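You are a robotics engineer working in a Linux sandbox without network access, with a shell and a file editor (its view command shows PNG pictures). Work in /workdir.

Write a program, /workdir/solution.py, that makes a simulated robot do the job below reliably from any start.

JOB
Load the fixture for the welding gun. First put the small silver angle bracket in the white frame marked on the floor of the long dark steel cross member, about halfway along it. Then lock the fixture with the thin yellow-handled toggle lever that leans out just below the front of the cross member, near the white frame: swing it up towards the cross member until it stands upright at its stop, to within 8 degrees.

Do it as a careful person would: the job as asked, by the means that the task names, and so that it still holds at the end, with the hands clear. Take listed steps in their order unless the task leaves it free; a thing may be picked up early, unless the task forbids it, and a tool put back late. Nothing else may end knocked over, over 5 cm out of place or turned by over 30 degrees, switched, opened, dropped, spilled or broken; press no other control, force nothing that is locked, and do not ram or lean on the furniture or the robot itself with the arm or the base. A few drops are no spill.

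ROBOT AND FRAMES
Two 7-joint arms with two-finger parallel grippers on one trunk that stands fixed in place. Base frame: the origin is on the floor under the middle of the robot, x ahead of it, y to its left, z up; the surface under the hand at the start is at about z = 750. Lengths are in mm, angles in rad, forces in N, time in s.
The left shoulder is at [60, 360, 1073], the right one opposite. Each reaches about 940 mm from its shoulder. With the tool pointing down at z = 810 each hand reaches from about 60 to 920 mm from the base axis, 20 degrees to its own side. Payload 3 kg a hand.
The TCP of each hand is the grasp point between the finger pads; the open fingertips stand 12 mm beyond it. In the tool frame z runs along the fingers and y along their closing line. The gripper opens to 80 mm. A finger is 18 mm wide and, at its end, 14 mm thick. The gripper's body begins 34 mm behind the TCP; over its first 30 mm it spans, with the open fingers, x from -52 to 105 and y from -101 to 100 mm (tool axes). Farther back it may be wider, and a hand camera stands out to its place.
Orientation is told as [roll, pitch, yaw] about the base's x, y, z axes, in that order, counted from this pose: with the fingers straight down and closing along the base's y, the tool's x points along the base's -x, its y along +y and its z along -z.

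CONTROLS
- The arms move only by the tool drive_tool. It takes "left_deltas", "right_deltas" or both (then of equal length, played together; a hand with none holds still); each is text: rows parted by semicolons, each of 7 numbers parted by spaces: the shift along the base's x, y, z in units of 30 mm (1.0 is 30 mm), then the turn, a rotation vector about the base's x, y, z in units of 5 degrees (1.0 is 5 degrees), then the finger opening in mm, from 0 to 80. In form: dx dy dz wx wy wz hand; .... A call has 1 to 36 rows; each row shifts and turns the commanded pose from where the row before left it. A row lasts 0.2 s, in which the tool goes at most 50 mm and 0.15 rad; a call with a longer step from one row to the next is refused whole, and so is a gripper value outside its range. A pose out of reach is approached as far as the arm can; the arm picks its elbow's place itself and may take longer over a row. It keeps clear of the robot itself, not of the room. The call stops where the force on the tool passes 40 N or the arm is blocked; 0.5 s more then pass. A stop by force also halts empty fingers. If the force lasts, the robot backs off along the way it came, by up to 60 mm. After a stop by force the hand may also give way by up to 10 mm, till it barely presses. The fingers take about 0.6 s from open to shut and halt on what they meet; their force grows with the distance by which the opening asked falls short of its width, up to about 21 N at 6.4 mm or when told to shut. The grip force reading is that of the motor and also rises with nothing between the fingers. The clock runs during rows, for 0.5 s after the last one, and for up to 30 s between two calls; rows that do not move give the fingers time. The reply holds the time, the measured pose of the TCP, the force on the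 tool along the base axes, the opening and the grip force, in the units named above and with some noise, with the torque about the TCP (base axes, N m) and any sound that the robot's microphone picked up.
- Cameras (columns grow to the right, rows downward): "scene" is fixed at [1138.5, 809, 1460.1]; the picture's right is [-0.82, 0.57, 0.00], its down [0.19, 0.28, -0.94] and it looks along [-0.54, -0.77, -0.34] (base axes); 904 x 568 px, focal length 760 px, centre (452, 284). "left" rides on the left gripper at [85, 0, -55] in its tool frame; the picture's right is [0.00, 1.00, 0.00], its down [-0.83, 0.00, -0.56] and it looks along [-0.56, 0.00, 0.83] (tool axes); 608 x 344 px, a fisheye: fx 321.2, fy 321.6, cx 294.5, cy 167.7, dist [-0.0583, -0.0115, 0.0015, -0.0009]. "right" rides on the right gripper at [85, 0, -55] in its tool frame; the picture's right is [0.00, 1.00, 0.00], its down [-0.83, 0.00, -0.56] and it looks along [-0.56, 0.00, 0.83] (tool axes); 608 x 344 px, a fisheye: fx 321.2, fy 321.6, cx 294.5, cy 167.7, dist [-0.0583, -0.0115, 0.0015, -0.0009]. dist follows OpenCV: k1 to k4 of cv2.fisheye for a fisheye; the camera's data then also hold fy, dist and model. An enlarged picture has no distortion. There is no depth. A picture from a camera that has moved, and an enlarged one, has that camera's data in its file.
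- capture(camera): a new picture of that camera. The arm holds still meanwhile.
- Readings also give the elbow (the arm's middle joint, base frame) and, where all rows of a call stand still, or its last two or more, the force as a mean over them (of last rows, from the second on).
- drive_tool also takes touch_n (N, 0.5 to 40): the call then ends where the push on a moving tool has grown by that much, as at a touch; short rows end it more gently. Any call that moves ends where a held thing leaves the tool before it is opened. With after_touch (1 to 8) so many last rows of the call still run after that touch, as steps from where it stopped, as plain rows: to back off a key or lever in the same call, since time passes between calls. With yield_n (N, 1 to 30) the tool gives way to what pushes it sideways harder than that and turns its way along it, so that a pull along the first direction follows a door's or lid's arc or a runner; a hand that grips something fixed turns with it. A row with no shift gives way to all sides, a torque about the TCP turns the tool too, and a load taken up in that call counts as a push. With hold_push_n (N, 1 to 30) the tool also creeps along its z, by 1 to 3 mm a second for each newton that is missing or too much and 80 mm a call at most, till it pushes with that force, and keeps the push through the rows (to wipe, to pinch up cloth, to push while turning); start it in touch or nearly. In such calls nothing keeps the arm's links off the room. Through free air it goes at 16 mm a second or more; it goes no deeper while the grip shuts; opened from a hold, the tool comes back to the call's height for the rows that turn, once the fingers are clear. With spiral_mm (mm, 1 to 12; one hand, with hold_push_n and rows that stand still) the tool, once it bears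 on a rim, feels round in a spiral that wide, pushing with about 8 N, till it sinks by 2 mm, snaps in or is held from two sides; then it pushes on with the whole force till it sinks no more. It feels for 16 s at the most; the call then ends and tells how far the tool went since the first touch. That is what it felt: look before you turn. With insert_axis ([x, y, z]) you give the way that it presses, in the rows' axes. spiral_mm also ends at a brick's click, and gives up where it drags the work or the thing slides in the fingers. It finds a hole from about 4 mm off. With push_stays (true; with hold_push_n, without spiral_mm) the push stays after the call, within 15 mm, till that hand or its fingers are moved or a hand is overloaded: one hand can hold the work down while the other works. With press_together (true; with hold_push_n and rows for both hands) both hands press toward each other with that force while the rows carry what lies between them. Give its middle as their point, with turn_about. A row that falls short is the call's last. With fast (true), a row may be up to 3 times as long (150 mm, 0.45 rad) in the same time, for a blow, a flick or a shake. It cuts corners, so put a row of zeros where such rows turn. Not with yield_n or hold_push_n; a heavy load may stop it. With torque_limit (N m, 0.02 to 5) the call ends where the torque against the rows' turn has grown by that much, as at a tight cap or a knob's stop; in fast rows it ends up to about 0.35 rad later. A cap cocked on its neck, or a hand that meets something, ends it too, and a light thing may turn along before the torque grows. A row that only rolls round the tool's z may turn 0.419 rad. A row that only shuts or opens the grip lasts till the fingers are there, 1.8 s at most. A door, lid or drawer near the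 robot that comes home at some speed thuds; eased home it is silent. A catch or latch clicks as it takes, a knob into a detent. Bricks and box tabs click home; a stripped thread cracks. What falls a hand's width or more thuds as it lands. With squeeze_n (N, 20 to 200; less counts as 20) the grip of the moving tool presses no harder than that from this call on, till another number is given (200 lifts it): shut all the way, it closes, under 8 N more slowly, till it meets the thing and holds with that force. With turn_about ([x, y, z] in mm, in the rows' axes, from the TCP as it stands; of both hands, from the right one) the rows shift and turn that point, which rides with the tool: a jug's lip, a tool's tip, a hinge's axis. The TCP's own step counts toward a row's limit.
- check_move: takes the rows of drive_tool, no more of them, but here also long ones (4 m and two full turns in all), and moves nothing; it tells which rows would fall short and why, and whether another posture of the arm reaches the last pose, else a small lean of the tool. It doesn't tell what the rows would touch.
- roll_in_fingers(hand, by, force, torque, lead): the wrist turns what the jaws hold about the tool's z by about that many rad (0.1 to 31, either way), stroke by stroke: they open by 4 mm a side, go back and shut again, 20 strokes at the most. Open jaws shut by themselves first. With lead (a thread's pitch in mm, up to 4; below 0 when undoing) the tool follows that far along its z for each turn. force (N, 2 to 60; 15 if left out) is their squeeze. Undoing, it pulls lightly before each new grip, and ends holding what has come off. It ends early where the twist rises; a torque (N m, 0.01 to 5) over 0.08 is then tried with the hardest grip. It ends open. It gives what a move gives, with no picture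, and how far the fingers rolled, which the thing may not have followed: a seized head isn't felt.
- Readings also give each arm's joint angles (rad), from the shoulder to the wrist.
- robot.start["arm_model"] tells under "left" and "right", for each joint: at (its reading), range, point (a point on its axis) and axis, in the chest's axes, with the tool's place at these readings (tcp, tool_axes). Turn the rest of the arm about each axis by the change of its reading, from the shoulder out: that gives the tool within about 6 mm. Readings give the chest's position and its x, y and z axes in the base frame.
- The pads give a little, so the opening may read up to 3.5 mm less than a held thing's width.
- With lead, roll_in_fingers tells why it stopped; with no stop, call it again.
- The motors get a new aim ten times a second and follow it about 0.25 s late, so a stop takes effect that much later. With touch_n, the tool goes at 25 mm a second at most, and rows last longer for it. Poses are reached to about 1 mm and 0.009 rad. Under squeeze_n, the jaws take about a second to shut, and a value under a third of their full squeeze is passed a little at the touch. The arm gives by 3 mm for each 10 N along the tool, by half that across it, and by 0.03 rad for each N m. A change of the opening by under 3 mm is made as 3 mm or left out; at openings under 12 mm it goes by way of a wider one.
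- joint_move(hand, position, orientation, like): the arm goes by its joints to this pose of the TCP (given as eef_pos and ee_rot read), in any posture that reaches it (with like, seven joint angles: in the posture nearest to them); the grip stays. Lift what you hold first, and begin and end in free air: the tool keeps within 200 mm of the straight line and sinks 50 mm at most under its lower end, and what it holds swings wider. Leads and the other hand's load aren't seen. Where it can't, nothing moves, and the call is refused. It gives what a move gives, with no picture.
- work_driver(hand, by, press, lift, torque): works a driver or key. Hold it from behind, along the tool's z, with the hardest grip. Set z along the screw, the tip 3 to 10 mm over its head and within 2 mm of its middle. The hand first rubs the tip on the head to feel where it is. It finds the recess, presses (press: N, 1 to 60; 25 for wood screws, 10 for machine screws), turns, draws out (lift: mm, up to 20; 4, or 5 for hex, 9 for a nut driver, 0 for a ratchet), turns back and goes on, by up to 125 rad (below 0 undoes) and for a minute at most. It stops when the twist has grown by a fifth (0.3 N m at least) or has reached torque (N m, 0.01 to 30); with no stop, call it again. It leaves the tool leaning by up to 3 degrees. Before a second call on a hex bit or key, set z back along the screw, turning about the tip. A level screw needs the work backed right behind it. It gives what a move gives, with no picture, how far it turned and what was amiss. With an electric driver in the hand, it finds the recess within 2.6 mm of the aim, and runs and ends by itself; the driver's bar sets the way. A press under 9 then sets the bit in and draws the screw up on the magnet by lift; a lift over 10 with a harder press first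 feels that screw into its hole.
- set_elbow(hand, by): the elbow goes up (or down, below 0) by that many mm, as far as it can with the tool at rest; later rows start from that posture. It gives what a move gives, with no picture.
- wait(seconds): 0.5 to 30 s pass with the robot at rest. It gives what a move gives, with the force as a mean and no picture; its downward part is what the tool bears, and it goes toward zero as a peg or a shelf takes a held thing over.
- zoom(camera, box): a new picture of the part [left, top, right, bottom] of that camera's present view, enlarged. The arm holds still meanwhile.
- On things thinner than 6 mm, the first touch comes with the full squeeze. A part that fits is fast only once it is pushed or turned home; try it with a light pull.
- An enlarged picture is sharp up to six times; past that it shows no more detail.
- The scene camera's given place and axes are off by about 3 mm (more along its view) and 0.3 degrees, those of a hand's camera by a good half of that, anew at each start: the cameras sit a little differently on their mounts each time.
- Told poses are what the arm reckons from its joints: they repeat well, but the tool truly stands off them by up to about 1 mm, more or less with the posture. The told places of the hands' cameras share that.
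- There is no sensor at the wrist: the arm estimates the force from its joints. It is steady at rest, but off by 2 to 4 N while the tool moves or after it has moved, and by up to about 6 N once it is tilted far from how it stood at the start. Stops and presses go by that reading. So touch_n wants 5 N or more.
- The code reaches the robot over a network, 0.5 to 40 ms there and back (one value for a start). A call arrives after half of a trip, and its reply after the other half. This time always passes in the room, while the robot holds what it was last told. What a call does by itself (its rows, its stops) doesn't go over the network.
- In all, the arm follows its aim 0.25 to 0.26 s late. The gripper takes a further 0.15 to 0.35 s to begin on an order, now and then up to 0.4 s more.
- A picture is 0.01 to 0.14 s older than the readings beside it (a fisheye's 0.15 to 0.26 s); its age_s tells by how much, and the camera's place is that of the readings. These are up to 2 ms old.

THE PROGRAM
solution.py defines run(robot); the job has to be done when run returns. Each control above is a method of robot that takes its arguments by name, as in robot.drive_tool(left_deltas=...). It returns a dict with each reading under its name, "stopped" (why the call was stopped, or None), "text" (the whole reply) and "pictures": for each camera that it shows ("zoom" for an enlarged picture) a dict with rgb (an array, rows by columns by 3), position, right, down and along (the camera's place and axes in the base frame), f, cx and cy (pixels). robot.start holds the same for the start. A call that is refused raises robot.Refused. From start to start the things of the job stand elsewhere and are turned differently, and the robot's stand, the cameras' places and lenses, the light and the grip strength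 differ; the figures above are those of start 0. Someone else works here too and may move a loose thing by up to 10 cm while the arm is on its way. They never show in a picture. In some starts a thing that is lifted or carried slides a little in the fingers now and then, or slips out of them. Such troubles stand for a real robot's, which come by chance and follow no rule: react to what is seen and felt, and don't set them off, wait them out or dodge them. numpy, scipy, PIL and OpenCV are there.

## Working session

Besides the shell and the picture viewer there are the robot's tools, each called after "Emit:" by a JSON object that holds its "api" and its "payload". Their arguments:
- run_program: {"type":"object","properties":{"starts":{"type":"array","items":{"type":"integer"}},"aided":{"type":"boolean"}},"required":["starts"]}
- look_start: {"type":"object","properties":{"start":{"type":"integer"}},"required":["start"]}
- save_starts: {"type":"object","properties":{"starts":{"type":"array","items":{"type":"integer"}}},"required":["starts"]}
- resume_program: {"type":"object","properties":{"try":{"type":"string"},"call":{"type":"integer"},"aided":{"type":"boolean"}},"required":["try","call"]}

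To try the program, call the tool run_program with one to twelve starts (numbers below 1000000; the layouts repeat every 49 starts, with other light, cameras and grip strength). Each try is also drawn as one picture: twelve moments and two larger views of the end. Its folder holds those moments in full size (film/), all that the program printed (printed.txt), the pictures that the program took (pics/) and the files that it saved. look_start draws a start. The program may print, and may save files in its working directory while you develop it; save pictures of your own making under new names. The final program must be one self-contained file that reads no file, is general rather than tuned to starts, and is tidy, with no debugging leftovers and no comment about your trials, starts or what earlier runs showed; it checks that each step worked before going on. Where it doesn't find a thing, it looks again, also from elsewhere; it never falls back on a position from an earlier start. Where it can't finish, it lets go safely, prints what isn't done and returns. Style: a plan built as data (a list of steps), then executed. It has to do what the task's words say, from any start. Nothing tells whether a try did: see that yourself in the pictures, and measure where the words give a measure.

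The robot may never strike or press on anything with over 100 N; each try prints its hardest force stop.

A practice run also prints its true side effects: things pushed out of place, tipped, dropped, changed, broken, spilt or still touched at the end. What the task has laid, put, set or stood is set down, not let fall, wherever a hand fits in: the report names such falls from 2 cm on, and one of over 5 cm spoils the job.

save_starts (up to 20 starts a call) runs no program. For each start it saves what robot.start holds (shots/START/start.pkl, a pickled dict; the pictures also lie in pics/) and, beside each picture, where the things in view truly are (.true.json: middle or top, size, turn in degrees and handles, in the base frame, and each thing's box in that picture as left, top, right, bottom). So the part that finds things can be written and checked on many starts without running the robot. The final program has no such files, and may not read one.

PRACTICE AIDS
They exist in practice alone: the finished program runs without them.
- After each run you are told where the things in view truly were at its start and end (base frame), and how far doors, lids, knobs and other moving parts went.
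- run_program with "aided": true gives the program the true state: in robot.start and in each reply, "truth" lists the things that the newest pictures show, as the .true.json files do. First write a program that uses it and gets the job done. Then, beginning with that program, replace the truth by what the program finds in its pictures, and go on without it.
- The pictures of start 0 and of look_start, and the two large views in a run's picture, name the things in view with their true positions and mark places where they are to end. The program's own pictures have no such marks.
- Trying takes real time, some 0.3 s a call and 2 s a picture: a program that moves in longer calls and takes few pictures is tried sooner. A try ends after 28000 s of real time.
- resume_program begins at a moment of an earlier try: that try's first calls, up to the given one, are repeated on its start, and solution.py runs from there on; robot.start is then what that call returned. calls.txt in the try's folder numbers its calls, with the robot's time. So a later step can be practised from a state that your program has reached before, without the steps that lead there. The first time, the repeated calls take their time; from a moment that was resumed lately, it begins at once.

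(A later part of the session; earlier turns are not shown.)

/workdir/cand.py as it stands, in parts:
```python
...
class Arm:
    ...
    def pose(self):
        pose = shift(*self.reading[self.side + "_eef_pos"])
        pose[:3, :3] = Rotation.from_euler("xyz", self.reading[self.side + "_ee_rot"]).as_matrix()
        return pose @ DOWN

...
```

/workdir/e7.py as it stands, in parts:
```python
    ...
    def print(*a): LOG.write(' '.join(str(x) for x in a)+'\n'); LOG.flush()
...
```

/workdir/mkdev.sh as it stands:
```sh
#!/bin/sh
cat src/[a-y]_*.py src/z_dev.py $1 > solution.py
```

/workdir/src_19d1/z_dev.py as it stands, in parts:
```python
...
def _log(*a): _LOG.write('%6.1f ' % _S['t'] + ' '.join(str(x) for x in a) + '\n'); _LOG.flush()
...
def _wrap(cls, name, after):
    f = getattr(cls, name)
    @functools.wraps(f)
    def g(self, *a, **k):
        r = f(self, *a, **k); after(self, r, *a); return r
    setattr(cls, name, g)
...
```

Emit:
{"api": "run_program", "payload": {"starts": [5612,5663,5714,5765,5816,5867,5918,5969,6020,6071,6122,6173]}}

```text
start 5612: the program ran to its end; ended at 154 s after 94 calls; force stops 0; side effects: none; picture: runs/062_start5612/film.png
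truly, at the start (base frame, mm): reinforcing bracket middle [320.0, 299.0, 775.0], turned -90.0 degrees; white frame in the cross member top [970.0, 320.0, 1043.0], turned -90.0 degrees; yellow toggle lever middle [779.0, 216.0, 992.0], turned to 60.0 degrees (shut 0.0, open 60.0)
truly, at the end (base frame, mm): reinforcing bracket middle [970.0, 320.0, 1065.0], turned -90.0 degrees; yellow toggle lever middle [826.0, 216.0, 993.0], turned to -0.1 degrees (shut 0.0, open 60.0); worn electrode cap middle [530.0, 165.0, 761.0], turned -90.0 degrees; steel cross member middle [970.0, 300.0, 1070.0], turned -90.0 degrees; worn electrode cap middle [550.0, 120.0, 761.0], turned -90.0 degrees
truly, parts that move: yellow toggle lever turns from 0 (shut) to 60 (open) degrees: 60 at the start, -0.1 to 60 on the way, -0.1 at the end; green weld button slides from 0 (shut) to 4 (open) mm: -0 at the start, -0 to -0 on the way, -0 at the end; white jaw button slides from 0 (shut) to 4 (open) mm: -0 at the start, -0 to -0 on the way, -0 at the end; inner left clamp arm turns from -3 (shut) to 100 (open) degrees: -0.4 at the start, -0.4 to -0.4 on the way, -0.4 at the end; upper electrode arm turns from -11 (shut) to 4 (open) degrees: 0 at the start, 0 to 0 on the way, 0 at the end; inner right clamp arm turns from -3 (shut) to 100 (open) degrees: -0.4 at the start, -0.4 to -0.4 on the way, -0.4 at the end; outer left clamp arm turns from -3 (shut) to 100 (open) degrees: -0.4 at the start, -0.4 to -0.4 on the way, -0.4 at the end
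Could not pick up the bracket: the bracket is not where it was
The bracket is in the white frame and the lever is locked.

start 5663: the program ran to its end; ended at 168 s after 106 calls; force stops 0; side effects: none; picture: runs/062_start5663/film.png
truly, at the start (base frame, mm): reinforcing bracket middle [320.0, 42.0, 775.0], turned -90.0 degrees; white frame in the cross member top [970.0, 320.0, 1043.0], turned -90.0 degrees; yellow toggle lever middle [779.0, 216.0, 992.0], turned to 60.0 degrees (shut 0.0, open 60.0)
truly, at the end (base frame, mm): reinforcing bracket middle [970.0, 320.0, 1065.0], turned -90.0 degrees; white frame in the cross member top [970.0, 320.0, 1043.0], turned -90.0 degrees; yellow toggle lever middle [826.0, 216.0, 993.0], turned to -0.1 degrees (shut 0.0, open 60.0); worn electrode cap middle [530.0, 165.0, 761.0], turned -90.0 degrees; steel cross member middle [970.0, 300.0, 1070.0], turned -90.0 degrees; worn electrode cap middle [550.0, 120.0, 761.0], turned -90.0 degrees
truly, parts that move: yellow toggle lever turns from 0 (shut) to 60 (open) degrees: 60 at the start, -0.1 to 60 on the way, -0.1 at the end; green weld button slides from 0 (shut) to 4 (open) mm: -0 at the start, -0 to -0 on the way, -0 at the end; white jaw button slides from 0 (shut) to 4 (open) mm: -0 at the start, -0 to -0 on the way, -0 at the end; clamp switch turns from 0 (shut) to 60 (open) degrees: 0 at the start, 0 to 0 on the way, 0 at the end; blue reset button slides from 0 (shut) to 4 (open) mm: -0 at the start, -0 to -0 on the way, -0 at the end; weld switch turns from 0 (shut) to 60 (open) degrees: 0 at the start, 0 to 0 on the way, 0 at the end; zero count button slides from 0 (shut) to 4 (open) mm: -0 at the start, -0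 to -0 on the way, -0 at the end; inner left clamp arm turns from -3 (shut) to 100 (open) degrees: -0.4 at the start, -0.4 to -0.4 on the way, -0.4 at the end
Could not pick up the bracket: the bracket slipped in or out of the fingers
The bracket is in the white frame and the lever is locked.

start 5714: the program ran to its end; ended at 160 s after 101 calls; force stops 0; side effects: none; picture: runs/062_start5714/film.png
truly, at the start (base frame, mm): reinforcing bracket middle [320.0, 11.0, 775.0], turned -90.0 degrees; white frame in the cross member top [970.0, 220.0, 1043.0], turned -90.0 degrees; yellow toggle lever middle [779.0, 116.0, 992.0], turned to 60.0 degrees (shut 0.0, open 60.0)
truly, at the end (base frame, mm): reinforcing bracket middle [970.0, 219.0, 1065.0], turned -90.0 degrees; white frame in the cross member top [970.0, 220.0, 1043.0], turned -90.0 degrees; yellow toggle lever middle [826.0, 116.0, 993.0], turned to -0.1 degrees (shut 0.0, open 60.0); steel cross member middle [970.0, 200.0, 1070.0], turned -90.0 degrees; worn electrode cap middle [530.0, 65.0, 761.0], turned -90.0 degrees; worn electrode cap middle [550.0, 20.0, 761.0], turned -90.0 degrees
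truly, parts that move: yellow toggle lever turns from 0 (shut) to 60 (open) degrees: 60 at the start, -0.1 to 60 on the way, -0.1 at the end; green weld button slides from 0 (shut) to 4 (open) mm: -0 at the start, -0 to -0 on the way, -0 at the end; white jaw button slides from 0 (shut) to 4 (open) mm: -0 at the start, -0 to -0 on the way, -0 at the end; inner left clamp arm turns from -3 (shut) to 100 (open) degrees: -0.4 at the start, -0.4 to -0.4 on the way, -0.4 at the end; clamp switch turns from 0 (shut) to 60 (open) degrees: 0 at the start, 0 to 0 on the way, 0 at the end; blue reset button slides from 0 (shut) to 4 (open) mm: -0 at the start, -0 to -0 on the way, -0 at the end; upper electrode arm turns from -11 (shut) to 4 (open) degrees: 0 at the start, 0 to 0 on the way, 0 at the end; inner right clamp arm turns from -3 (shut) to 100 (open) degrees: -0.4 at the start, -0.4 to -0.4 on the way, -0.4 at the end
Could not pick up the bracket: the bracket slipped in or out of the fingers
The bracket is in the white frame and the lever is locked.

start 5765: the program ran to its end; ended at 117 s after 73 calls; force stops 0; side effects: none; picture: runs/062_start5765/film.png
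truly, at the start (base frame, mm): reinforcing bracket middle [320.0, -68.0, 775.0], turned -90.0 degrees; white frame in the cross member top [970.0, 220.0, 1043.0], turned -90.0 degrees; yellow toggle lever middle [779.0, 116.0, 992.0], turned to 60.0 degrees (shut 0.0, open 60.0)
truly, at the end (base frame, mm): reinforcing bracket middle [970.0, 221.0, 1065.0], turned -90.0 degrees; white frame in the cross member top [970.0, 220.0, 1043.0], turned -90.0 degrees; yellow toggle lever middle [826.0, 116.0, 993.0], turned to -0.1 degrees (shut 0.0, open 60.0); steel cross member middle [970.0, 200.0, 1070.0], turned -90.0 degrees; worn electrode cap middle [530.0, 65.0, 761.0], turned -90.0 degrees; worn electrode cap middle [550.0, 20.0, 761.0], turned -90.0 degrees
truly, parts that move: yellow toggle lever turns from 0 (shut) to 60 (open) degrees: 60 at the start, -0.1 to 60 on the way, -0.1 at the end; inner left clamp arm turns from -3 (shut) to 100 (open) degrees: -0.4 at the start, -0.4 to -0.4 on the way, -0.4 at the end; clamp switch turns from 0 (shut) to 60 (open) degrees: 0 at the start, 0 to 0 on the way, 0 at the end; blue reset button slides from 0 (shut) to 4 (open) mm: -0 at the start, -0 to -0 on the way, -0 at the end; weld switch turns from 0 (shut) to 60 (open) degrees: 0 at the start, 0 to 0 on the way, 0 at the end; zero count button slides from 0 (shut) to 4 (open) mm: -0 at the start, -0 to -0 on the way, -0 at the end; upper electrode arm turns from -11 (shut) to 4 (open) degrees: 0 at the start, 0 to 0 on the way, 0 at the end; inner right clamp arm turns from -3 (shut) to 100 (open) degrees: -0.4 at the start, -0.4 to -0.4 on the way, -0.4 at the end
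The bracket is in the white frame and the lever is locked.

start 5816: the program ran to its end; ended at 742 s after 433 calls; force stops 0; side effects: none; picture: runs/062_start5816/film.png
truly, at the start (base frame, mm): reinforcing bracket middle [320.0, -95.0, 775.0], turned -90.0 degrees; white frame in the cross member top [970.0, 220.0, 1043.0], turned -90.0 degrees; yellow toggle lever middle [779.0, 116.0, 992.0], turned to 60.0 degrees (shut 0.0, open 60.0)
truly, at the end (base frame, mm): reinforcing bracket middle [969.0, 221.0, 1065.0], turned -90.0 degrees; white frame in the cross member top [970.0, 220.0, 1043.0], turned -90.0 degrees; yellow toggle lever middle [826.0, 116.0, 993.0], turned to -0.1 degrees (shut 0.0, open 60.0); steel cross member middle [970.0, 200.0, 1070.0], turned -90.0 degrees; worn electrode cap middle [530.0, 65.0, 761.0], turned -90.0 degrees; wire brush middle [475.0, 375.0, 770.0], turned -86.0 degrees; worn electrode cap middle [550.0, 20.0, 761.0], turned -90.0 degrees
truly, parts that move: yellow toggle lever turns from 0 (shut) to 60 (open) degrees: 60 at the start, -0.1 to 60 on the way, -0.1 at the end; inner left clamp arm turns from -3 (shut) to 100 (open) degrees: -0.4 at the start, -0.4 to -0.4 on the way, -0.4 at the end; clamp switch turns from 0 (shut) to 60 (open) degrees: 0 at the start, 0 to 0 on the way, 0 at the end; blue reset button slides from 0 (shut) to 4 (open) mm: -0 at the start, -0 to -0 on the way, -0 at the end; weld switch turns from 0 (shut) to 60 (open) degrees: 0 at the start, 0 to 0 on the way, 0 at the end; zero count button slides from 0 (shut) to 4 (open) mm: -0 at the start, -0 to -0 on the way, -0 at the end; program dial turns from 0 (shut) to 90 (open) degrees: 0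 at the start, 0 to 0 on the way, 0 at the end; upper electrode arm turns from -11 (shut) to 4 (open) degrees: 0 at the start, 0 to 0 on the way, 0 at the end
Could not pick up the bracket: the bracket slipped in or out of the fingers
Could not pick up the bracket: the bracket slipped in or out of the fingers
Could not pick up the bracket: the bracket slipped in or out of the fingers
Could not pick up the bracket: the bracket is not where it was
Could not pick up the bracket: the bracket slipped in or out of the fingers
Could not pick up the bracket: the bracket slipped in or out of the fingers
Could not set the bracket in the white frame: the left hand fell short of its aim
Could not see that the bracket sits in the frame: the bracket does not sit in the frame
Could not pick up the bracket: the bracket slipped in or out of the fingers
Could not pick up the bracket: the bracket slipped in or out of the fingers
Could not pick up the bracket: the bracket slipped in or out of the fingers
The bracket is in the white frame and the lever is locked.

start 5867: the program ran to its end; ended at 121 s after 74 calls; force stops 0; side effects: none; picture: runs/062_start5867/film.png
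truly, at the start (base frame, mm): reinforcing bracket middle [320.0, 269.0, 775.0], turned -90.0 degrees; white frame in the cross member top [970.0, 420.0, 1043.0], turned -90.0 degrees; yellow toggle lever middle [779.0, 316.0, 992.0], turned to 60.0 degrees (shut 0.0, open 60.0)
truly, at the end (base frame, mm): reinforcing bracket middle [970.0, 420.0, 1065.0], turned -91.0 degrees; white frame in the cross member top [970.0, 420.0, 1043.0], turned -90.0 degrees; yellow toggle lever middle [826.0, 316.0, 993.0], turned to -0.1 degrees (shut 0.0, open 60.0); worn electrode cap middle [530.0, 265.0, 761.0], turned -90.0 degrees; steel cross member middle [970.0, 400.0, 1070.0], turned -90.0 degrees; worn electrode cap middle [550.0, 220.0, 761.0], turned -90.0 degrees
truly, parts that move: yellow toggle lever turns from 0 (shut) to 60 (open) degrees: 60 at the start, -0.1 to 60 on the way, -0.1 at the end; inner right clamp arm turns from -3 (shut) to 100 (open) degrees: -0.4 at the start, -0.4 to -0.4 on the way, -0.4 at the end; clamp switch turns from 0 (shut) to 60 (open) degrees: 0 at the start, 0 to 0 on the way, 0 at the end; blue reset button slides from 0 (shut) to 4 (open) mm: -0 at the start, -0 to -0 on the way, -0 at the end; inner left clamp arm turns from -3 (shut) to 100 (open) degrees: -0.4 at the start, -0.4 to -0.4 on the way, -0.4 at the end; upper electrode arm turns from -11 (shut) to 4 (open) degrees: 0 at the start, 0 to 0 on the way, 0 at the end; outer left clamp arm turns from -3 (shut) to 100 (open) degrees: -0.4 at the start, -0.4 to -0.4 on the way, -0.4 at the end
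The bracket is in the white frame and the lever is locked.

start 5918: the program ran to its end; ended at 145 s after 93 calls; force stops 1, the hardest at 40 N; side effects: none; picture: runs/062_start5918/film.png
truly, at the start (base frame, mm): reinforcing bracket middle [320.0, -71.0, 775.0], turned -90.0 degrees; white frame in the cross member top [970.0, 220.0, 1043.0], turned -90.0 degrees; yellow toggle lever middle [779.0, 116.0, 992.0], turned to 60.0 degrees (shut 0.0, open 60.0)
truly, at the end (base frame, mm): reinforcing bracket middle [970.0, 219.0, 1065.0], turned -90.0 degrees; white frame in the cross member top [970.0, 220.0, 1043.0], turned -90.0 degrees; yellow toggle lever middle [826.0, 116.0, 993.0], turned to -0.1 degrees (shut 0.0, open 60.0); steel cross member middle [970.0, 200.0, 1070.0], turned -90.0 degrees; worn electrode cap middle [530.0, 65.0, 761.0], turned -90.0 degrees; worn electrode cap middle [550.0, 20.0, 761.0], turned -90.0 degrees
truly, parts that move: yellow toggle lever turns from 0 (shut) to 60 (open) degrees: 60 at the start, -0.1 to 60 on the way, -0.1 at the end; inner left clamp arm turns from -3 (shut) to 100 (open) degrees: -0.4 at the start, -0.4 to -0.4 on the way, -0.4 at the end; clamp switch turns from 0 (shut) to 60 (open) degrees: 0 at the start, 0 to 0 on the way, 0 at the end; blue reset button slides from 0 (shut) to 4 (open) mm: -0 at the start, -0 to -0 on the way, -0 at the end; weld switch turns from 0 (shut) to 60 (open) degrees: 0 at the start, 0 to 0 on the way, 0 at the end; zero count button slides from 0 (shut) to 4 (open) mm: -0 at the start, -0 to -0 on the way, -0 at the end; program dial turns from 0 (shut) to 90 (open) degrees: 0 at the start, 0 to 0 on the way, 0 at the end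; red stop button slides from 0 (shut) to 8 (open) mm: 0 at the start, 0 to 0 on the way, 0 at the end
Could not pick up the bracket: the bracket is not where it was
The bracket is in the white frame and the lever is locked.

start 5969: the program ran to its end; ended at 577 s after 347 calls; force stops 0; side effects: none; picture: runs/062_start5969/film.png
truly, at the start (base frame, mm): reinforcing bracket middle [320.0, 165.0, 775.0], turned -90.0 degrees; white frame in the cross member top [970.0, 320.0, 1043.0], turned -90.0 degrees; yellow toggle lever middle [779.0, 216.0, 992.0], turned to 60.0 degrees (shut 0.0, open 60.0)
truly, at the end (base frame, mm): reinforcing bracket middle [968.0, 320.0, 1065.0], turned -90.0 degrees; white frame in the cross member top [970.0, 320.0, 1043.0], turned -90.0 degrees; yellow toggle lever middle [826.0, 216.0, 993.0], turned to -0.1 degrees (shut 0.0, open 60.0); steel cross member middle [970.0, 300.0, 1070.0], turned -90.0 degrees; worn electrode cap middle [530.0, 165.0, 761.0], turned -90.0 degrees; worn electrode cap middle [550.0, 120.0, 761.0], turned -90.0 degrees
truly, parts that move: yellow toggle lever turns from 0 (shut) to 60 (open) degrees: 60 at the start, -0.1 to 60 on the way, -0.1 at the end; inner left clamp arm turns from -3 (shut) to 100 (open) degrees: -0.4 at the start, -0.4 to -0.4 on the way, -0.4 at the end; upper electrode arm turns from -11 (shut) to 4 (open) degrees: 0 at the start, 0 to 0 on the way, 0 at the end; inner right clamp arm turns from -3 (shut) to 100 (open) degrees: -0.4 at the start, -0.4 to -0.4 on the way, -0.4 at the end; outer left clamp arm turns from -3 (shut) to 100 (open) degrees: -0.4 at the start, -0.4 to -0.4 on the way, -0.4 at the end
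Could not carry the bracket to the cross member: the bracket slipped in or out of the fingers
Could not pick up the bracket: the bracket slipped in or out of the fingers
Could not set the bracket in the white frame: the left hand fell short of its aim
Could not see that the bracket sits in the frame: the bracket does not sit in the frame
Could not pick up the bracket: the bracket slipped in or out of the fingers
Could not pick up the bracket: the bracket slipped in or out of the fingers
Could not set the bracket in the white frame: the left hand fell short of its aim
Could not see that the bracket sits in the frame: the bracket does not sit in the frame
Could not pick up the bracket: the bracket slipped in or out of the fingers
The bracket is in the white frame and the lever is locked.

start 6020: the program ran to its end; ended at 113 s after 74 calls; force stops 0; side effects: none; picture: runs/062_start6020/film.png
truly, at the start (base frame, mm): reinforcing bracket middle [320.0, 160.0, 775.0], turned -90.0 degrees; white frame in the cross member top [970.0, 220.0, 1043.0], turned -90.0 degrees; yellow toggle lever middle [779.0, 116.0, 992.0], turned to 60.0 degrees (shut 0.0, open 60.0)
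truly, at the end (base frame, mm): reinforcing bracket middle [971.0, 219.0, 1065.0], turned -90.0 degrees; white frame in the cross member top [970.0, 220.0, 1043.0], turned -90.0 degrees; yellow toggle lever middle [826.0, 116.0, 993.0], turned to -0.1 degrees (shut 0.0, open 60.0); steel cross member middle [970.0, 200.0, 1070.0], turned -90.0 degrees; worn electrode cap middle [530.0, 65.0, 761.0], turned -90.0 degrees; worn electrode cap middle [550.0, 20.0, 761.0], turned -90.0 degrees
truly, parts that move: yellow toggle lever turns from 0 (shut) to 60 (open) degrees: 60 at the start, -0.1 to 60 on the way, -0.1 at the end; inner left clamp arm turns from -3 (shut) to 100 (open) degrees: -0.4 at the start, -0.4 to -0.4 on the way, -0.4 at the end; upper electrode arm turns from -11 (shut) to 4 (open) degrees: 0 at the start, 0 to 0 on the way, 0 at the end; inner right clamp arm turns from -3 (shut) to 100 (open) degrees: -0.4 at the start, -0.4 to -0.4 on the way, -0.4 at the end; outer left clamp arm turns from -3 (shut) to 100 (open) degrees: -0.4 at the start, -0.4 to -0.4 on the way, -0.4 at the end
The bracket is in the white frame and the lever is locked.

start 6071: the program ran to its end; ended at 116 s after 73 calls; force stops 0; side effects: none; picture: runs/062_start6071/film.png
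truly, at the start (base frame, mm): reinforcing bracket middle [320.0, -69.0, 775.0], turned -90.0 degrees; white frame in the cross member top [970.0, 220.0, 1043.0], turned -90.0 degrees; yellow toggle lever middle [779.0, 116.0, 992.0], turned to 60.0 degrees (shut 0.0, open 60.0)
truly, at the end (base frame, mm): reinforcing bracket middle [971.0, 220.0, 1065.0], turned -90.0 degrees; white frame in the cross member top [970.0, 220.0, 1043.0], turned -90.0 degrees; yellow toggle lever middle [826.0, 116.0, 993.0], turned to -0.1 degrees (shut 0.0, open 60.0); steel cross member middle [970.0, 200.0, 1070.0], turned -90.0 degrees; worn electrode cap middle [530.0, 65.0, 761.0], turned -90.0 degrees; worn electrode cap middle [550.0, 20.0, 761.0], turned -90.0 degrees
truly, parts that move: yellow toggle lever turns from 0 (shut) to 60 (open) degrees: 60 at the start, -0.1 to 60 on the way, -0.1 at the end; green weld button slides from 0 (shut) to 4 (open) mm: -0 at the start, -0 to -0 on the way, -0 at the end; white jaw button slides from 0 (shut) to 4 (open) mm: -0 at the start, -0 to -0 on the way, -0 at the end; inner left clamp arm turns from -3 (shut) to 100 (open) degrees: -0.4 at the start, -0.4 to -0.4 on the way, -0.4 at the end; clamp switch turns from 0 (shut) to 60 (open) degrees: 0 at the start, 0 to 0 on the way, 0 at the end; blue reset button slides from 0 (shut) to 4 (open) mm: -0 at the start, -0 to -0 on the way, -0 at the end; weld switch turns from 0 (shut) to 60 (open) degrees: 0 at the start, 0 to 0 on the way, 0 at the end; zero count button slides from 0 (shut) to 4 (open) mm: -0 at the start, -0 to -0 on the way, -0 at the end
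The bracket is in the white frame and the lever is locked.

start 6122: the program ran to its end; ended at 115 s after 74 calls; force stops 0; side effects: none; picture: runs/062_start6122/film.png
truly, at the start (base frame, mm): reinforcing bracket middle [320.0, 170.0, 775.0], turned -90.0 degrees; white frame in the cross member top [970.0, 220.0, 1043.0], turned -90.0 degrees; yellow toggle lever middle [779.0, 116.0, 992.0], turned to 60.0 degrees (shut 0.0, open 60.0)
truly, at the end (base frame, mm): reinforcing bracket middle [970.0, 219.0, 1065.0], turned -90.0 degrees; white frame in the cross member top [970.0, 220.0, 1043.0], turned -90.0 degrees; yellow toggle lever middle [826.0, 116.0, 993.0], turned to -0.1 degrees (shut 0.0, open 60.0); steel cross member middle [970.0, 200.0, 1070.0], turned -90.0 degrees; worn electrode cap middle [530.0, 65.0, 761.0], turned -90.0 degrees; worn electrode cap middle [550.0, 20.0, 761.0], turned -90.0 degrees
truly, parts that move: yellow toggle lever turns from 0 (shut) to 60 (open) degrees: 60 at the start, -0.1 to 60 on the way, -0.1 at the end; inner left clamp arm turns from -3 (shut) to 100 (open) degrees: -0.4 at the start, -0.4 to -0.4 on the way, -0.4 at the end; upper electrode arm turns from -11 (shut) to 4 (open) degrees: 0 at the start, 0 to 0 on the way, 0 at the end; inner right clamp arm turns from -3 (shut) to 100 (open) degrees: -0.4 at the start, -0.4 to -0.4 on the way, -0.4 at the end; outer left clamp arm turns from -3 (shut) to 100 (open) degrees: -0.4 at the start, -0.4 to -0.4 on the way, -0.4 at the end
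The bracket is in the white frame and the lever is locked.

start 6173: the program ran to its end; ended at 160 s after 93 calls; force stops 0; side effects: none; picture: runs/062_start6173/film.png
truly, at the start (base frame, mm): reinforcing bracket middle [320.0, -53.0, 775.0], turned -90.0 degrees; white frame in the cross member top [970.0, 220.0, 1043.0], turned -90.0 degrees; yellow toggle lever middle [779.0, 116.0, 992.0], turned to 60.0 degrees (shut 0.0, open 60.0)
truly, at the end (base frame, mm): reinforcing bracket middle [971.0, 220.0, 1065.0], turned -90.0 degrees; white frame in the cross member top [970.0, 220.0, 1043.0], turned -90.0 degrees; yellow toggle lever middle [826.0, 116.0, 993.0], turned to -0.1 degrees (shut 0.0, open 60.0); steel cross member middle [970.0, 200.0, 1070.0], turned -90.0 degrees; worn electrode cap middle [530.0, 65.0, 761.0], turned -90.0 degrees; worn electrode cap middle [550.0, 20.0, 761.0], turned -90.0 degrees
truly, parts that move: yellow toggle lever turns from 0 (shut) to 60 (open) degrees: 60 at the start, -0.1 to 60 on the way, -0.1 at the end; inner left clamp arm turns from -3 (shut) to 100 (open) degrees: -0.4 at the start, -0.4 to -0.4 on the way, -0.4 at the end; clamp switch turns from 0 (shut) to 60 (open) degrees: 0 at the start, 0 to 0 on the way, 0 at the end; blue reset button slides from 0 (shut) to 4 (open) mm: -0 at the start, -0 to -0 on the way, -0 at the end; weld switch turns from 0 (shut) to 60 (open) degrees: 0 at the start, 0 to 0 on the way, 0 at the end; zero count button slides from 0 (shut) to 4 (open) mm: -0 at the start, -0 to -0 on the way, -0 at the end; upper electrode arm turns from -11 (shut) to 4 (open) degrees: 0 at the start, 0 to 0 on the way, 0 at the end; inner right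 clamp arm turns from -3 (shut) to 100 (open) degrees: -0.4 at the start, -0.4 to -0.4 on the way, -0.4 at the end
Could not pick up the bracket: the bracket is not where it was
The bracket is in the white frame and the lever is locked.
```

```bash
cd /workdir; cp solution.py final_3068.py; cp -r src src_3068; cat runs/062_start5918/calls.txt | cut -c1-200 | tr '\n' ';' | head -c 3500; echo; ls runs/062_start5918 runs/062_start5918/film
```

```text
1 2.8 s drive_tool;2 7.2 s joint_move;3 8.5 s drive_tool;4 11.4 s drive_tool;5 11.4 s zoom;6 14.5 s zoom;7 17.6 s drive_tool;8 19.1 s drive_tool;9 19.1 s check_move;10 21.0 s drive_tool;11 22.4 s joint_move;12 23.7 s drive_tool;13 23.7 s capture;14 26.3 s drive_tool;15 27.8 s drive_tool;16 27.9 s check_move;17 29.8 s drive_tool;18 31.0 s joint_move;19 32.4 s drive_tool;20 32.4 s capture;21 32.8 s zoom;22 38.8 s drive_tool;23 38.9 s zoom;24 43.2 s check_move;25 43.2 s check_move;26 45.1 s drive_tool;27 47.6 s drive_tool;28 47.7 s zoom;29 49.9 s drive_tool;30 50.0 s check_move;31 52.9 s drive_tool;32 54.0 s joint_move;33 55.3 s drive_tool;34 57.2 s drive_tool;35 58.7 s drive_tool;36 58.8 s check_move;37 60.1 s drive_tool;38 60.8 s joint_move;39 62.2 s drive_tool;40 62.2 s capture;41 62.6 s zoom;42 67.5 s drive_tool;43 67.5 s zoom;44 71.5 s check_move;45 71.5 s check_move;46 73.4 s drive_tool;47 75.9 s drive_tool;48 76.0 s zoom;49 77.8 s drive_tool;50 80.1 s drive_tool;51 81.4 s drive_tool;52 81.4 s zoom;53 83.1 s drive_tool;54 85.8 s drive_tool;55 87.7 s drive_tool;56 92.6 s drive_tool;57 92.7 s check_move;58 94.4 s drive_tool;59 97.7 s drive_tool;60 97.7 s zoom;61 98.4 s zoom;62 100.7 s drive_tool;63 102.4 s drive_tool;64 102.4 s zoom;65 104.3 s drive_tool;66 104.4 s zoom;67 106.1 s drive_tool;68 107.2 s drive_tool;69 109.4 s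 drive_tool;70 111.3 s drive_tool;71 111.3 s zoom;72 111.6 s check_move;73 114.3 s drive_tool;74 114.3 s zoom;75 116.2 s drive_tool;76 116.3 s zoom;77 117.5 s check_move;78 120.0 s drive_tool;79 122.5 s drive_tool;80 124.6 s drive_tool;81 126.2 s drive_tool;82 127.7 s drive_tool;83 129.1 s drive_tool;84 130.6 s drive_tool;85 132.7 s drive_tool;86 135.8 s drive_tool;87 135.9 s check_move;88 137.6 s drive_tool;89 137.6 s zoom;90 139.6 s drive_tool;91 139.6 s zoom;92 142.3 s drive_tool;93 144.6 s drive_tool;
runs/062_start5918:
calls.txt
film
film.png
pics
printed.txt
solution.py

runs/062_start5918/film:
00_0s.png
01_14s.png
02_26s.png
03_39s.png
04_53s.png
05_67s.png
06_80s.png
07_93s.png
08_104s.png
09_117s.png
10_133s.png
11_145s.png
```

View /workdir/runs/062_start5918/film.png

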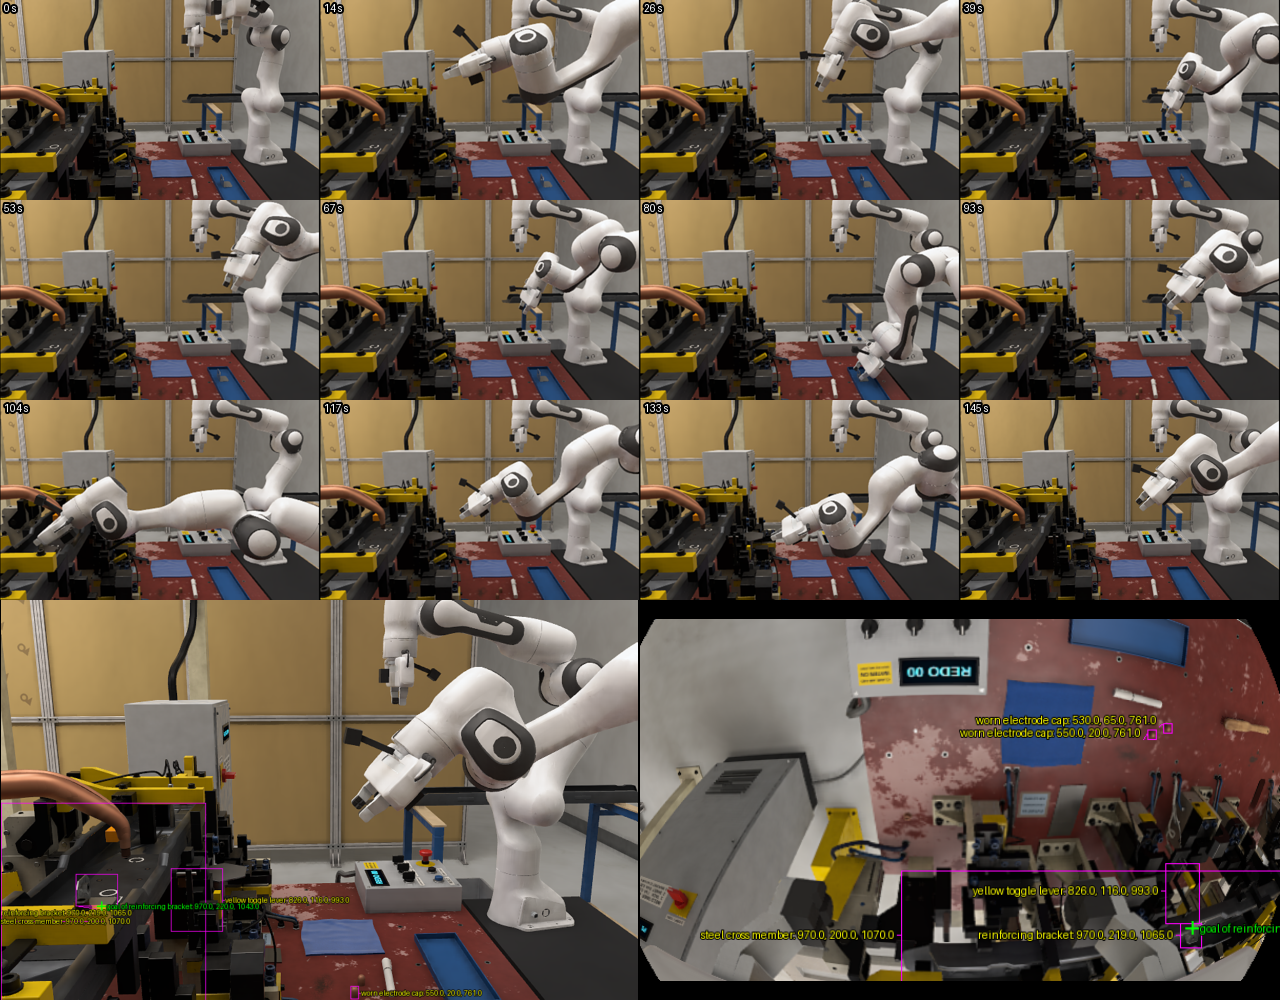

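```bash
cd /workdir; cat > p17.py <<'E'
_wrap(Arm, 'feel', lambda a, r, *p: _log('   feel', r, a.pose[:3,3].round(1), 'aim', p[0][:3,3].round(1), a.reading[a.side + '_ft_force']))
E
./mkdev.sh p17.py
```

```text
(no output)
```

Emit:
{"api": "run_program", "payload": {"starts": [5918,5969], "aided": true}}

```text
start 5918: the program ran to its end; ended at 118 s after 73 calls; force stops 0; side effects: none; picture: runs/063_start5918/film.png
truly, at the start (base frame, mm): reinforcing bracket middle [320.0, -71.0, 775.0], turned -90.0 degrees; white frame in the cross member top [970.0, 220.0, 1043.0], turned -90.0 degrees; yellow toggle lever middle [779.0, 116.0, 992.0], turned to 60.0 degrees (shut 0.0, open 60.0)
truly, at the end (base frame, mm): reinforcing bracket middle [970.0, 221.0, 1065.0], turned -90.0 degrees; white frame in the cross member top [970.0, 220.0, 1043.0], turned -90.0 degrees; yellow toggle lever middle [826.0, 116.0, 993.0], turned to -0.1 degrees (shut 0.0, open 60.0); steel cross member middle [970.0, 200.0, 1070.0], turned -90.0 degrees; worn electrode cap middle [530.0, 65.0, 761.0], turned -90.0 degrees; worn electrode cap middle [550.0, 20.0, 761.0], turned -90.0 degrees
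truly, parts that move: yellow toggle lever turns from 0 (shut) to 60 (open) degrees: 60 at the start, -0.1 to 60 on the way, -0.1 at the end; inner left clamp arm turns from -3 (shut) to 100 (open) degrees: -0.4 at the start, -0.4 to -0.4 on the way, -0.4 at the end; clamp switch turns from 0 (shut) to 60 (open) degrees: 0 at the start, 0 to 0 on the way, 0 at the end; blue reset button slides from 0 (shut) to 4 (open) mm: -0 at the start, -0 to -0 on the way, -0 at the end; weld switch turns from 0 (shut) to 60 (open) degrees: 0 at the start, 0 to 0 on the way, 0 at the end; zero count button slides from 0 (shut) to 4 (open) mm: -0 at the start, -0 to -0 on the way, -0 at the end; upper electrode arm turns from -11 (shut) to 4 (open) degrees: 0 at the start, 0 to 0 on the way, 0 at the end; inner right clamp arm turns from -3 (shut) to 100 (open) degrees: -0.4 at the start, -0.4 to -0.4 on the way, -0.4 at the end
The bracket is in the white frame and the lever is locked.

start 5969: the program ran to its end; ended at 122 s after 74 calls; force stops 0; side effects: none; picture: runs/063_start5969/film.png
truly, at the start (base frame, mm): reinforcing bracket middle [320.0, 165.0, 775.0], turned -90.0 degrees; white frame in the cross member top [970.0, 320.0, 1043.0], turned -90.0 degrees; yellow toggle lever middle [779.0, 216.0, 992.0], turned to 60.0 degrees (shut 0.0, open 60.0)
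truly, at the end (base frame, mm): reinforcing bracket middle [968.0, 321.0, 1065.0], turned -90.0 degrees; white frame in the cross member top [970.0, 320.0, 1043.0], turned -90.0 degrees; yellow toggle lever middle [826.0, 216.0, 993.0], turned to -0.1 degrees (shut 0.0, open 60.0); steel cross member middle [970.0, 300.0, 1070.0], turned -90.0 degrees; worn electrode cap middle [530.0, 165.0, 761.0], turned -90.0 degrees; worn electrode cap middle [550.0, 120.0, 761.0], turned -90.0 degrees
truly, parts that move: yellow toggle lever turns from 0 (shut) to 60 (open) degrees: 60 at the start, -0.1 to 60 on the way, -0.1 at the end; inner left clamp arm turns from -3 (shut) to 100 (open) degrees: -0.4 at the start, -0.4 to -0.4 on the way, -0.4 at the end; upper electrode arm turns from -11 (shut) to 4 (open) degrees: 0 at the start, 0 to 0 on the way, 0 at the end; inner right clamp arm turns from -3 (shut) to 100 (open) degrees: -0.4 at the start, -0.4 to -0.4 on the way, -0.4 at the end; outer left clamp arm turns from -3 (shut) to 100 (open) degrees: -0.4 at the start, -0.4 to -0.4 on the way, -0.4 at the end
The bracket is in the white frame and the lever is locked.
```

```bash
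cd /workdir; grep -v -E 'search|legs' runs/063_start5918/log.txt | cut -c1-200 | tail -22; cat > solution.py <<'E'
def run(robot):
    s = robot.start
    print(s.get('stopped'), s.get('left_eef_pos'), s.get('left_ee_rot'), s.get('left_ft_force'), s.get('left_opening'), s.get('left_joint angles'))
    print(s.get('text', '')[:300])
E
cat runs/062_start5969/calls.txt | awk '{printf "%s %s %s; ", $1,$2,substr($4,1,2)}' | head -c 6000
```

```text
  48.4 track [321.7, -70.3, 770.3] t0.1 y-90.0 0.73 | true [320.0, -71.0, 775.0] t0 y-90.0
  52.5    feel False [339.1 -70.7 785.9] aim [339.3 -70.3 786.4] [-1.0, 1.2, -0.3]
  53.8 track [322.1, -70.4, 771.2] t0.1 y-90.0 0.72 | true [320.0, -71.0, 775.0] t0 y-90.0
  64.7 == fetch_bracket ok  [0.6, -0.6, -0.1, 2.6, -0.7, 0.6, -2.2] (61s real)
  69.8 held [900.4, 219.9, 1156.7] t11.0 y-89.8 0.68 | true [897.0, 220.0, 1160.0] t11 y-90.0 cost 6.8 th0 42.8 o 49.6
  69.8 == carry_to_frame ok [ 972.7  220.3 1040.3] y0.0 0.82 [0.2, 0.7, -0.1, 1.2, -0.3, 0.3, -2.7] (13s real)
  74.5 held [970.8, 219.8, 1080.1] t13.7 y-90.0 0.71 | true [968.0, 220.0, 1084.0] t14 y-90.0 cost 6.8 th0 42.8 o 49.6
  76.6 held [970.9, 219.9, 1073.5] t13.5 y-90.0 0.62 | true [968.0, 220.0, 1076.0] t13 y-90.0 cost 7.8 th0 42.4 o 49.6
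  79.9    feel False [ 984.3  220.2 1085.6] aim [ 984.2  220.  1083.1] [0.7, 1.7, 1.6]
  82.5 let go [984.0, 220.0, 1086.0] lean[-1.0, -57.0] spin180 aim [984.2, 220.0, 1086.1]
  84.4 == set_in_frame ok  [0.2, 1.0, -0.0, 0.8, -0.3, 0.4, -2.8] (28s real)
  84.4 == check_bracket ok  [0.2, 1.0, -0.0, 0.8, -0.3, 0.4, -2.8] (2s real)
  89.3 == find_lever ok  [1.5, 0.4, -1.1, 2.0, -0.8, 0.2, -1.8] (10s real)
  98.1    feel False [738.2 116.8 963.3] aim [737.7 116.3 962.6] [-1.0, 0.9, -1.2]
  99.6    feel False [745.7 115.9 977.2] aim [745.9 116.3 977.6] [-2.5, 2.0, -5.9]
 101.2    feel False [755.9 116.  989.5] aim [756.2 116.3 989.7] [-3.6, 1.4, -2.4]
 102.7    feel False [769.5 117.  998.8] aim [769.4 116.3 998.5] [-3.5, 0.1, -2.5]
 104.0    feel False [ 783.1  115.8 1003.2] aim [ 784.4  116.3 1003.4] [-4.4, 1.1, -1.5]
 108.6 == swing_lever ok  [1.5, 1.0, -1.5, 2.1, -0.8, -0.4, -1.5] (24s real)
 112.4 lever [805.9 115.8 949.4] -0.3 | true ([804.0, 116.0, 952.0], -0.1)
 112.4 == check_lever ok  [1.4, 0.3, -1.1, 2.0, -0.9, 0.2, -1.8] (10s real)
 117.8 == clear_hands ok  [1.4, -0.7, -0.9, 2.4, -1.3, 0.8, -1.9] (7s real)
1 3.0 dr; 2 7.0 jo; 3 8.3 dr; 4 11.2 dr; 5 11.2 zo; 6 14.0 zo; 7 17.1 dr; 8 18.6 dr; 9 18.6 ch; 10 20.5 dr; 11 21.9 jo; 12 23.2 dr; 13 23.2 ca; 14 25.8 dr; 15 27.3 dr; 16 27.3 ch; 17 29.2 dr; 18 30.4 jo; 19 31.7 dr; 20 31.7 ca; 21 32.2 zo; 22 37.7 dr; 23 37.7 zo; 24 42.1 ch; 25 42.1 ch; 26 42.1 ch; 27 44.0 dr; 28 47.6 dr; 29 47.6 zo; 30 49.4 dr; 31 51.9 dr; 32 53.2 dr; 33 53.2 zo; 34 54.7 dr; 35 57.0 dr; 36 58.9 dr; 37 64.7 dr; 38 64.7 ch; 39 66.4 dr; 40 66.9 dr; 41 68.8 dr; 42 70.3 dr; 43 70.3 ch; 44 72.4 dr; 45 73.6 jo; 46 75.0 dr; 47 77.5 dr; 48 79.0 dr; 49 79.0 ch; 50 80.3 dr; 51 81.0 jo; 52 82.3 dr; 53 82.3 ca; 54 82.8 zo; 55 86.9 dr; 56 86.9 zo; 57 90.2 ch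; 58 90.2 ch; 59 92.1 dr; 60 95.7 dr; 61 95.7 zo; 62 97.5 dr; 63 99.8 dr; 64 101.1 dr; 65 101.1 zo; 66 102.7 dr; 67 105.0 dr; 68 106.9 dr; 69 111.0 dr; 70 112.9 dr; 71 114.4 dr; 72 114.4 ch; 73 116.3 dr; 74 117.3 jo; 75 118.6 dr; 76 121.1 dr; 77 122.6 dr; 78 122.6 ch; 79 123.9 dr; 80 124.7 jo; 81 126.0 dr; 82 126.0 ca; 83 126.3 zo; 84 131.5 dr; 85 131.5 zo; 86 136.6 ch; 87 136.7 ch; 88 138.6 dr; 89 141.7 dr; 90 141.7 zo; 91 143.5 dr; 92 146.0 dr; 93 147.3 dr; 94 147.3 zo; 95 148.9 dr; 96 151.6 dr; 97 153.5 dr; 98 156.8 dr; 99 156.8 ch; 100 158.5 dr; 101 161.9 dr; 102 161.9 zo; 103 162.5 zo; 104 164.8 dr; 105 166.6 dr; 106 166.7 zo; 107 168.0 dr; 108 169.9 dr; 109 171.4 dr; 110 173.0 dr; 111 175.7 dr; 112 175.9 ch; 113 179.2 dr; 114 184.7 dr; 115 187.0 dr; 116 189.5 dr; 117 189.5 ch; 118 192.4 dr; 119 195.3 jo; 120 196.6 dr; 121 196.6 ch; 122 198.7 dr; 123 201.8 dr; 124 201.8 zo; 125 203.5 dr; 126 205.0 dr; 127 207.7 dr; 128 207.7 ch; 129 209.8 dr; 130 210.6 jo; 131 211.8 dr; 132 213.8 dr; 133 213.8 ch; 134 215.9 dr; 135 218.6 dr; 136 218.6 zo; 137 220.1 dr; 138 220.1 zo; 139 238.0 dr; 140 239.3 dr; 141 242.0 dr; 142 242.0 ch; 143 244.1 dr; 144 244.8 jo; 145 246.1 dr; 146 246.1 ca; 147 246.5 zo; 148 250.9 dr; 149 250.9 zo; 150 255.0 ch; 151 255.1 ch; 152 256.9 dr; 153 260.2 dr; 154 260.2 zo; 155 262.1 dr; 156 264.4 dr; 157 265.7 dr; 158 265.7 zo; 159 267.3 dr; 160 269.8 dr; 161 271.0 dr; 162 272.9 dr; 163 274.8 dr; 164 274.8 ch; 165 277.7 dr; 166 279.8 jo; 167 281.1 dr; 168 283.6 dr; 169 285.1 dr; 170 285.1 ch; 171 286.4 dr; 172 287.1 jo; 173 288.4 dr; 174 288.5 ca; 175 288.8 zo; 176 293.3 dr; 177 293.3 zo; 178 297.3 ch; 179 297.3 ch; 180 299.2 dr; 181 302.5 dr; 182 302.5 zo; 183 304.4 dr; 184 306.9 dr; 185 308.1 dr; 186 308.1 zo; 187 309.7 dr; 188 312.0 dr; 189 313.2 dr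; 190 315.1 dr; 191 317.0 dr; 192 317.0 ch; 193 319.9 dr; 194 322.0 jo; 195 323.3 dr; 196 326.1 dr; 197 327.6 dr; 198 327.6 ch; 199 328.9 dr; 200 329.6 jo; 201 330.9 dr; 202 330.9 ca; 203 331.4 zo; 204 335.4 dr; 205 335.4 zo; 206 340.7 ch; 207 340.8 ch; 208 342.6 dr; 209 345.9 dr; 210 346.0 zo; 211 347.8 dr; 212 350.2 dr; 213 351.6 dr; 214 351.6 zo; 215 353.1 dr; 216 355.4 dr; 217 357.3 dr; 218 360.6 dr; 219 360.6 ch; 220 362.3 dr; 221 365.6 dr; 222 365.6 zo; 223 365.9 zo; 224 368.2 dr; 225 370.0 dr; 226 370.0 zo; 227 371.3 dr; 228 373.2 dr; 229 374.7 dr; 230 376.4 dr; 231 379.1 dr; 232 379.1 ch; 233 382.5 dr; 234 388.1 dr; 235 390.4 dr; 236 393.0 dr; 237 393.0 ch; 238 396.7 dr; 239 398.9 jo; 240 400.2 dr; 241 400.2 ch; 242 402.4 dr; 243 405.5 dr; 244 405.5 zo; 245 407.1 dr; 246 408.6 dr; 247 411.3 dr; 248 411.3 ch; 249 413.4 dr; 250 414.2 jo; 251 415.5 dr; 252 417.4 dr; 253 417.4 ch; 254 419.5 dr; 255 422.2 dr; 256 422.2 zo; 257 423.7 dr; 258 423.7 zo; 259 443.5 dr; 260 444.8 dr; 261 447.5 dr; 262 447.5 ch; 263 449.6 dr; 264 450.4 jo; 265 451.7 dr; 266 451.7 ca; 267 452.1 zo; 268 457.0 dr; 269 457.0 zo; 270 461.7 ch; 271 461.7 ch; 272 463.6 dr; 273 466.9 dr; 274 466.9 zo; 275 468.6 dr; 276 471.1 dr; 277 472.4 dr; 278 472.4 zo; 279 474.0 dr; 280 476.3 dr; 281 477.6 dr; 282 479.5 dr; 283 481.4 dr; 284 481.4 ch; 285 484.3 dr; 286 486.4 jo; 287 487.7 dr; 288 490.4 dr; 289 491.9 dr; 290 491.9 ch; 291 493.2 dr; 292 494.0 jo; 293 495.3 dr; 294 495.3 ca; 295 495.7 zo; 296 500.8 dr; 297 500.8 zo; 298 505.8 ch; 299 505.8 ch; 300 507.7 dr; 301 511.0 dr; 302 511.0 zo; 303 512.8 dr; 304 515.1 dr; 305 516.4 dr; 306 516.4 zo; 307 518.0 dr; 308 520.3 dr; 309 522.2 dr; 310 525.5 dr; 311 525.5 ch; 312 527.2 dr; 313 530.5 dr; 314 530.5 zo; 315 531.1 zo; 316 533.4 dr; 317 535.4 dr; 318 535.4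 zo; 319 537.0 dr; 320 537.0 zo; 321 539.2 dr; 322 540.5 dr; 323 542.8 dr; 324 544.7 dr; 325 544.7 zo; 326 545.0 ch; 327 547.7 dr; 328 547.7 zo; 329 549.7 dr; 330 549.7 zo; 331 551.5 ch; 332 554.4 dr; 333 556.9 dr; 334 559.0 dr; 335 560.5 dr; 336 561.8 dr; 337 563.1 dr; 338 564.4 dr; 339 566.5 dr; 340 569.0 dr; 341 569.0 ch; 342 570.7 dr; 343 570.7 zo; 344 572.6 dr; 345 572.7 zo; 346 575.6 dr; 347 577.5 dr; 
```

Emit:
{"api": "resume_program", "payload": {"try": "062_start5918", "call": 84}}

```text
start 5918: the program ran to its end; ended at 131 s after 0 calls; force stops 1, the hardest at 40 N; side effects: none; picture: runs/064_start5918/film.png
truly, at the start (base frame, mm): reinforcing bracket middle [320.0, -71.0, 775.0], turned -90.0 degrees; white frame in the cross member top [970.0, 220.0, 1043.0], turned -90.0 degrees; yellow toggle lever middle [779.0, 116.0, 992.0], turned to 60.0 degrees (shut 0.0, open 60.0)
truly, at the end (base frame, mm): reinforcing bracket middle [970.0, 219.0, 1065.0], turned -90.0 degrees; white frame in the cross member top [970.0, 220.0, 1043.0], turned -90.0 degrees; yellow toggle lever middle [826.0, 116.0, 993.0], turned to -0.1 degrees (shut 0.0, open 60.0); steel cross member middle [970.0, 200.0, 1070.0], turned -90.0 degrees; worn electrode cap middle [550.0, 20.0, 761.0], turned -90.0 degrees; worn electrode cap middle [530.0, 65.0, 761.0], turned -90.0 degrees; inner right clamp arm middle [1042.0, -102.0, 1120.0], turned to -0.4 degrees (shut -3.0, open 100.0); worn electrode cap middle [530.0, -25.0, 761.0], turned -90.0 degrees; marker pen middle [468.0, -40.0, 759.0], turned -95.0 degrees
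truly, parts that move: yellow toggle lever turns from 0 (shut) to 60 (open) degrees: 60 at the start, -0.1 to 60 on the way, -0.1 at the end; inner left clamp arm turns from -3 (shut) to 100 (open) degrees: -0.4 at the start, -0.4 to -0.4 on the way, -0.4 at the end; clamp switch turns from 0 (shut) to 60 (open) degrees: 0 at the start, 0 to 0 on the way, 0 at the end; blue reset button slides from 0 (shut) to 4 (open) mm: -0 at the start, -0 to -0 on the way, -0 at the end; weld switch turns from 0 (shut) to 60 (open) degrees: 0 at the start, 0 to 0 on the way, 0 at the end; zero count button slides from 0 (shut) to 4 (open) mm: -0 at the start, -0 to -0 on the way, -0 at the end; program dial turns from 0 (shut) to 90 (open) degrees: 0 at the start, 0 to 0 on the way, 0 at the end; red stop button slides from 0 (shut) to 8 (open) mm: 0 at the start, 0 to 0 on the way, 0 at the end
stopped in row 4 (left hand): the force on the tool passed its limit at 40 N (the readings are from after the stop); the commanded pose is now the measured one [783.1, 116.7, 1002.7] [0.0, 1.135, -3.133] [-0.6, 1.3, -2.2] 0.0 [1.216, 1.005, -1.19, 1.873, -0.478, -0.372, -1.768]
t: 130.6
left_eef_pos: [783.1, 116.7, 1002.7]
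left_ee_rot: [0.0, 1.135, -3.133]
left_ft_force: [-0.6, 1.3, -2.2]
left_moment: [-0.36, -0.22, -0.23]
left_opening: 0.0
left_grip_force: 0.1
left_joint angles: [1.216, 1.005, -1.19, 1.873, -0.478, -0.372, -1.768]
left_elbow: [230.0, 121.0, 1216.9]
right_
```

Emit:
{"api": "resume_program", "payload": {"try": "062_start5969", "call": 107}}

```text
start 5969: the program ran to its end; ended at 168 s after 0 calls; force stops 0; side effects: bracket is still touched; picture: runs/065_start5969/film.png
truly, at the start (base frame, mm): reinforcing bracket middle [320.0, 165.0, 775.0], turned -90.0 degrees; white frame in the cross member top [970.0, 320.0, 1043.0], turned -90.0 degrees; yellow toggle lever middle [779.0, 216.0, 992.0], turned to 60.0 degrees (shut 0.0, open 60.0)
truly, at the end (base frame, mm): reinforcing bracket middle [968.0, 320.0, 1079.0], turned -90.0 degrees; white frame in the cross member top [970.0, 320.0, 1043.0], turned -90.0 degrees; yellow toggle lever middle [779.0, 216.0, 992.0], turned to 60.0 degrees (shut 0.0, open 60.0); steel cross member middle [970.0, 300.0, 1070.0], turned -90.0 degrees; upper electrode arm middle [1237.0, 282.0, 1172.0], turned to 0.0 degrees (shut -11.0, open 4.0); inner left clamp arm middle [1043.0, 607.0, 1121.0], turned to -0.4 degrees (shut -3.0, open 100.0); inner right clamp arm middle [1042.0, -2.0, 1120.0], turned to -0.4 degrees (shut -3.0, open 100.0); outer left clamp arm middle [1034.0, 760.0, 1113.0], turned to -0.4 degrees (shut -3.0, open 100.0)
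truly, parts that move: yellow toggle lever turns from 0 (shut) to 60 (open) degrees: 60 at the start, 60 to 60 on the way, 60 at the end; inner left clamp arm turns from -3 (shut) to 100 (open) degrees: -0.4 at the start, -0.4 to -0.4 on the way, -0.4 at the end; upper electrode arm turns from -11 (shut) to 4 (open) degrees: 0 at the start, 0 to 0 on the way, 0 at the end; inner right clamp arm turns from -3 (shut) to 100 (open) degrees: -0.4 at the start, -0.4 to -0.4 on the way, -0.4 at the end; outer left clamp arm turns from -3 (shut) to 100 (open) degrees: -0.4 at the start, -0.4 to -0.4 on the way, -0.4 at the end
None [980.6, 319.9, 1101.4] [0.0, 0.836, 3.135] [0.2, -0.3, 1.4] 49.1 [2.862, -1.435, -1.513, 0.534, -1.789, 0.909, -2.822]
t: 168.0
left_eef_pos: [980.6, 319.9, 1101.4]
left_ee_rot: [0.0, 0.836, 3.135]
left_ft_force: [0.2, -0.3, 1.4]
left_moment: [-0.01, 0.05, -0.01]
left_opening: 49.1
left_grip_force: 35.4
left_joint angles: [2.862, -1.435, -1.513, 0.534, -1.789, 0.909, -2.822]
left_elbow: [383.0, 367.0, 1120.0]
left h
```

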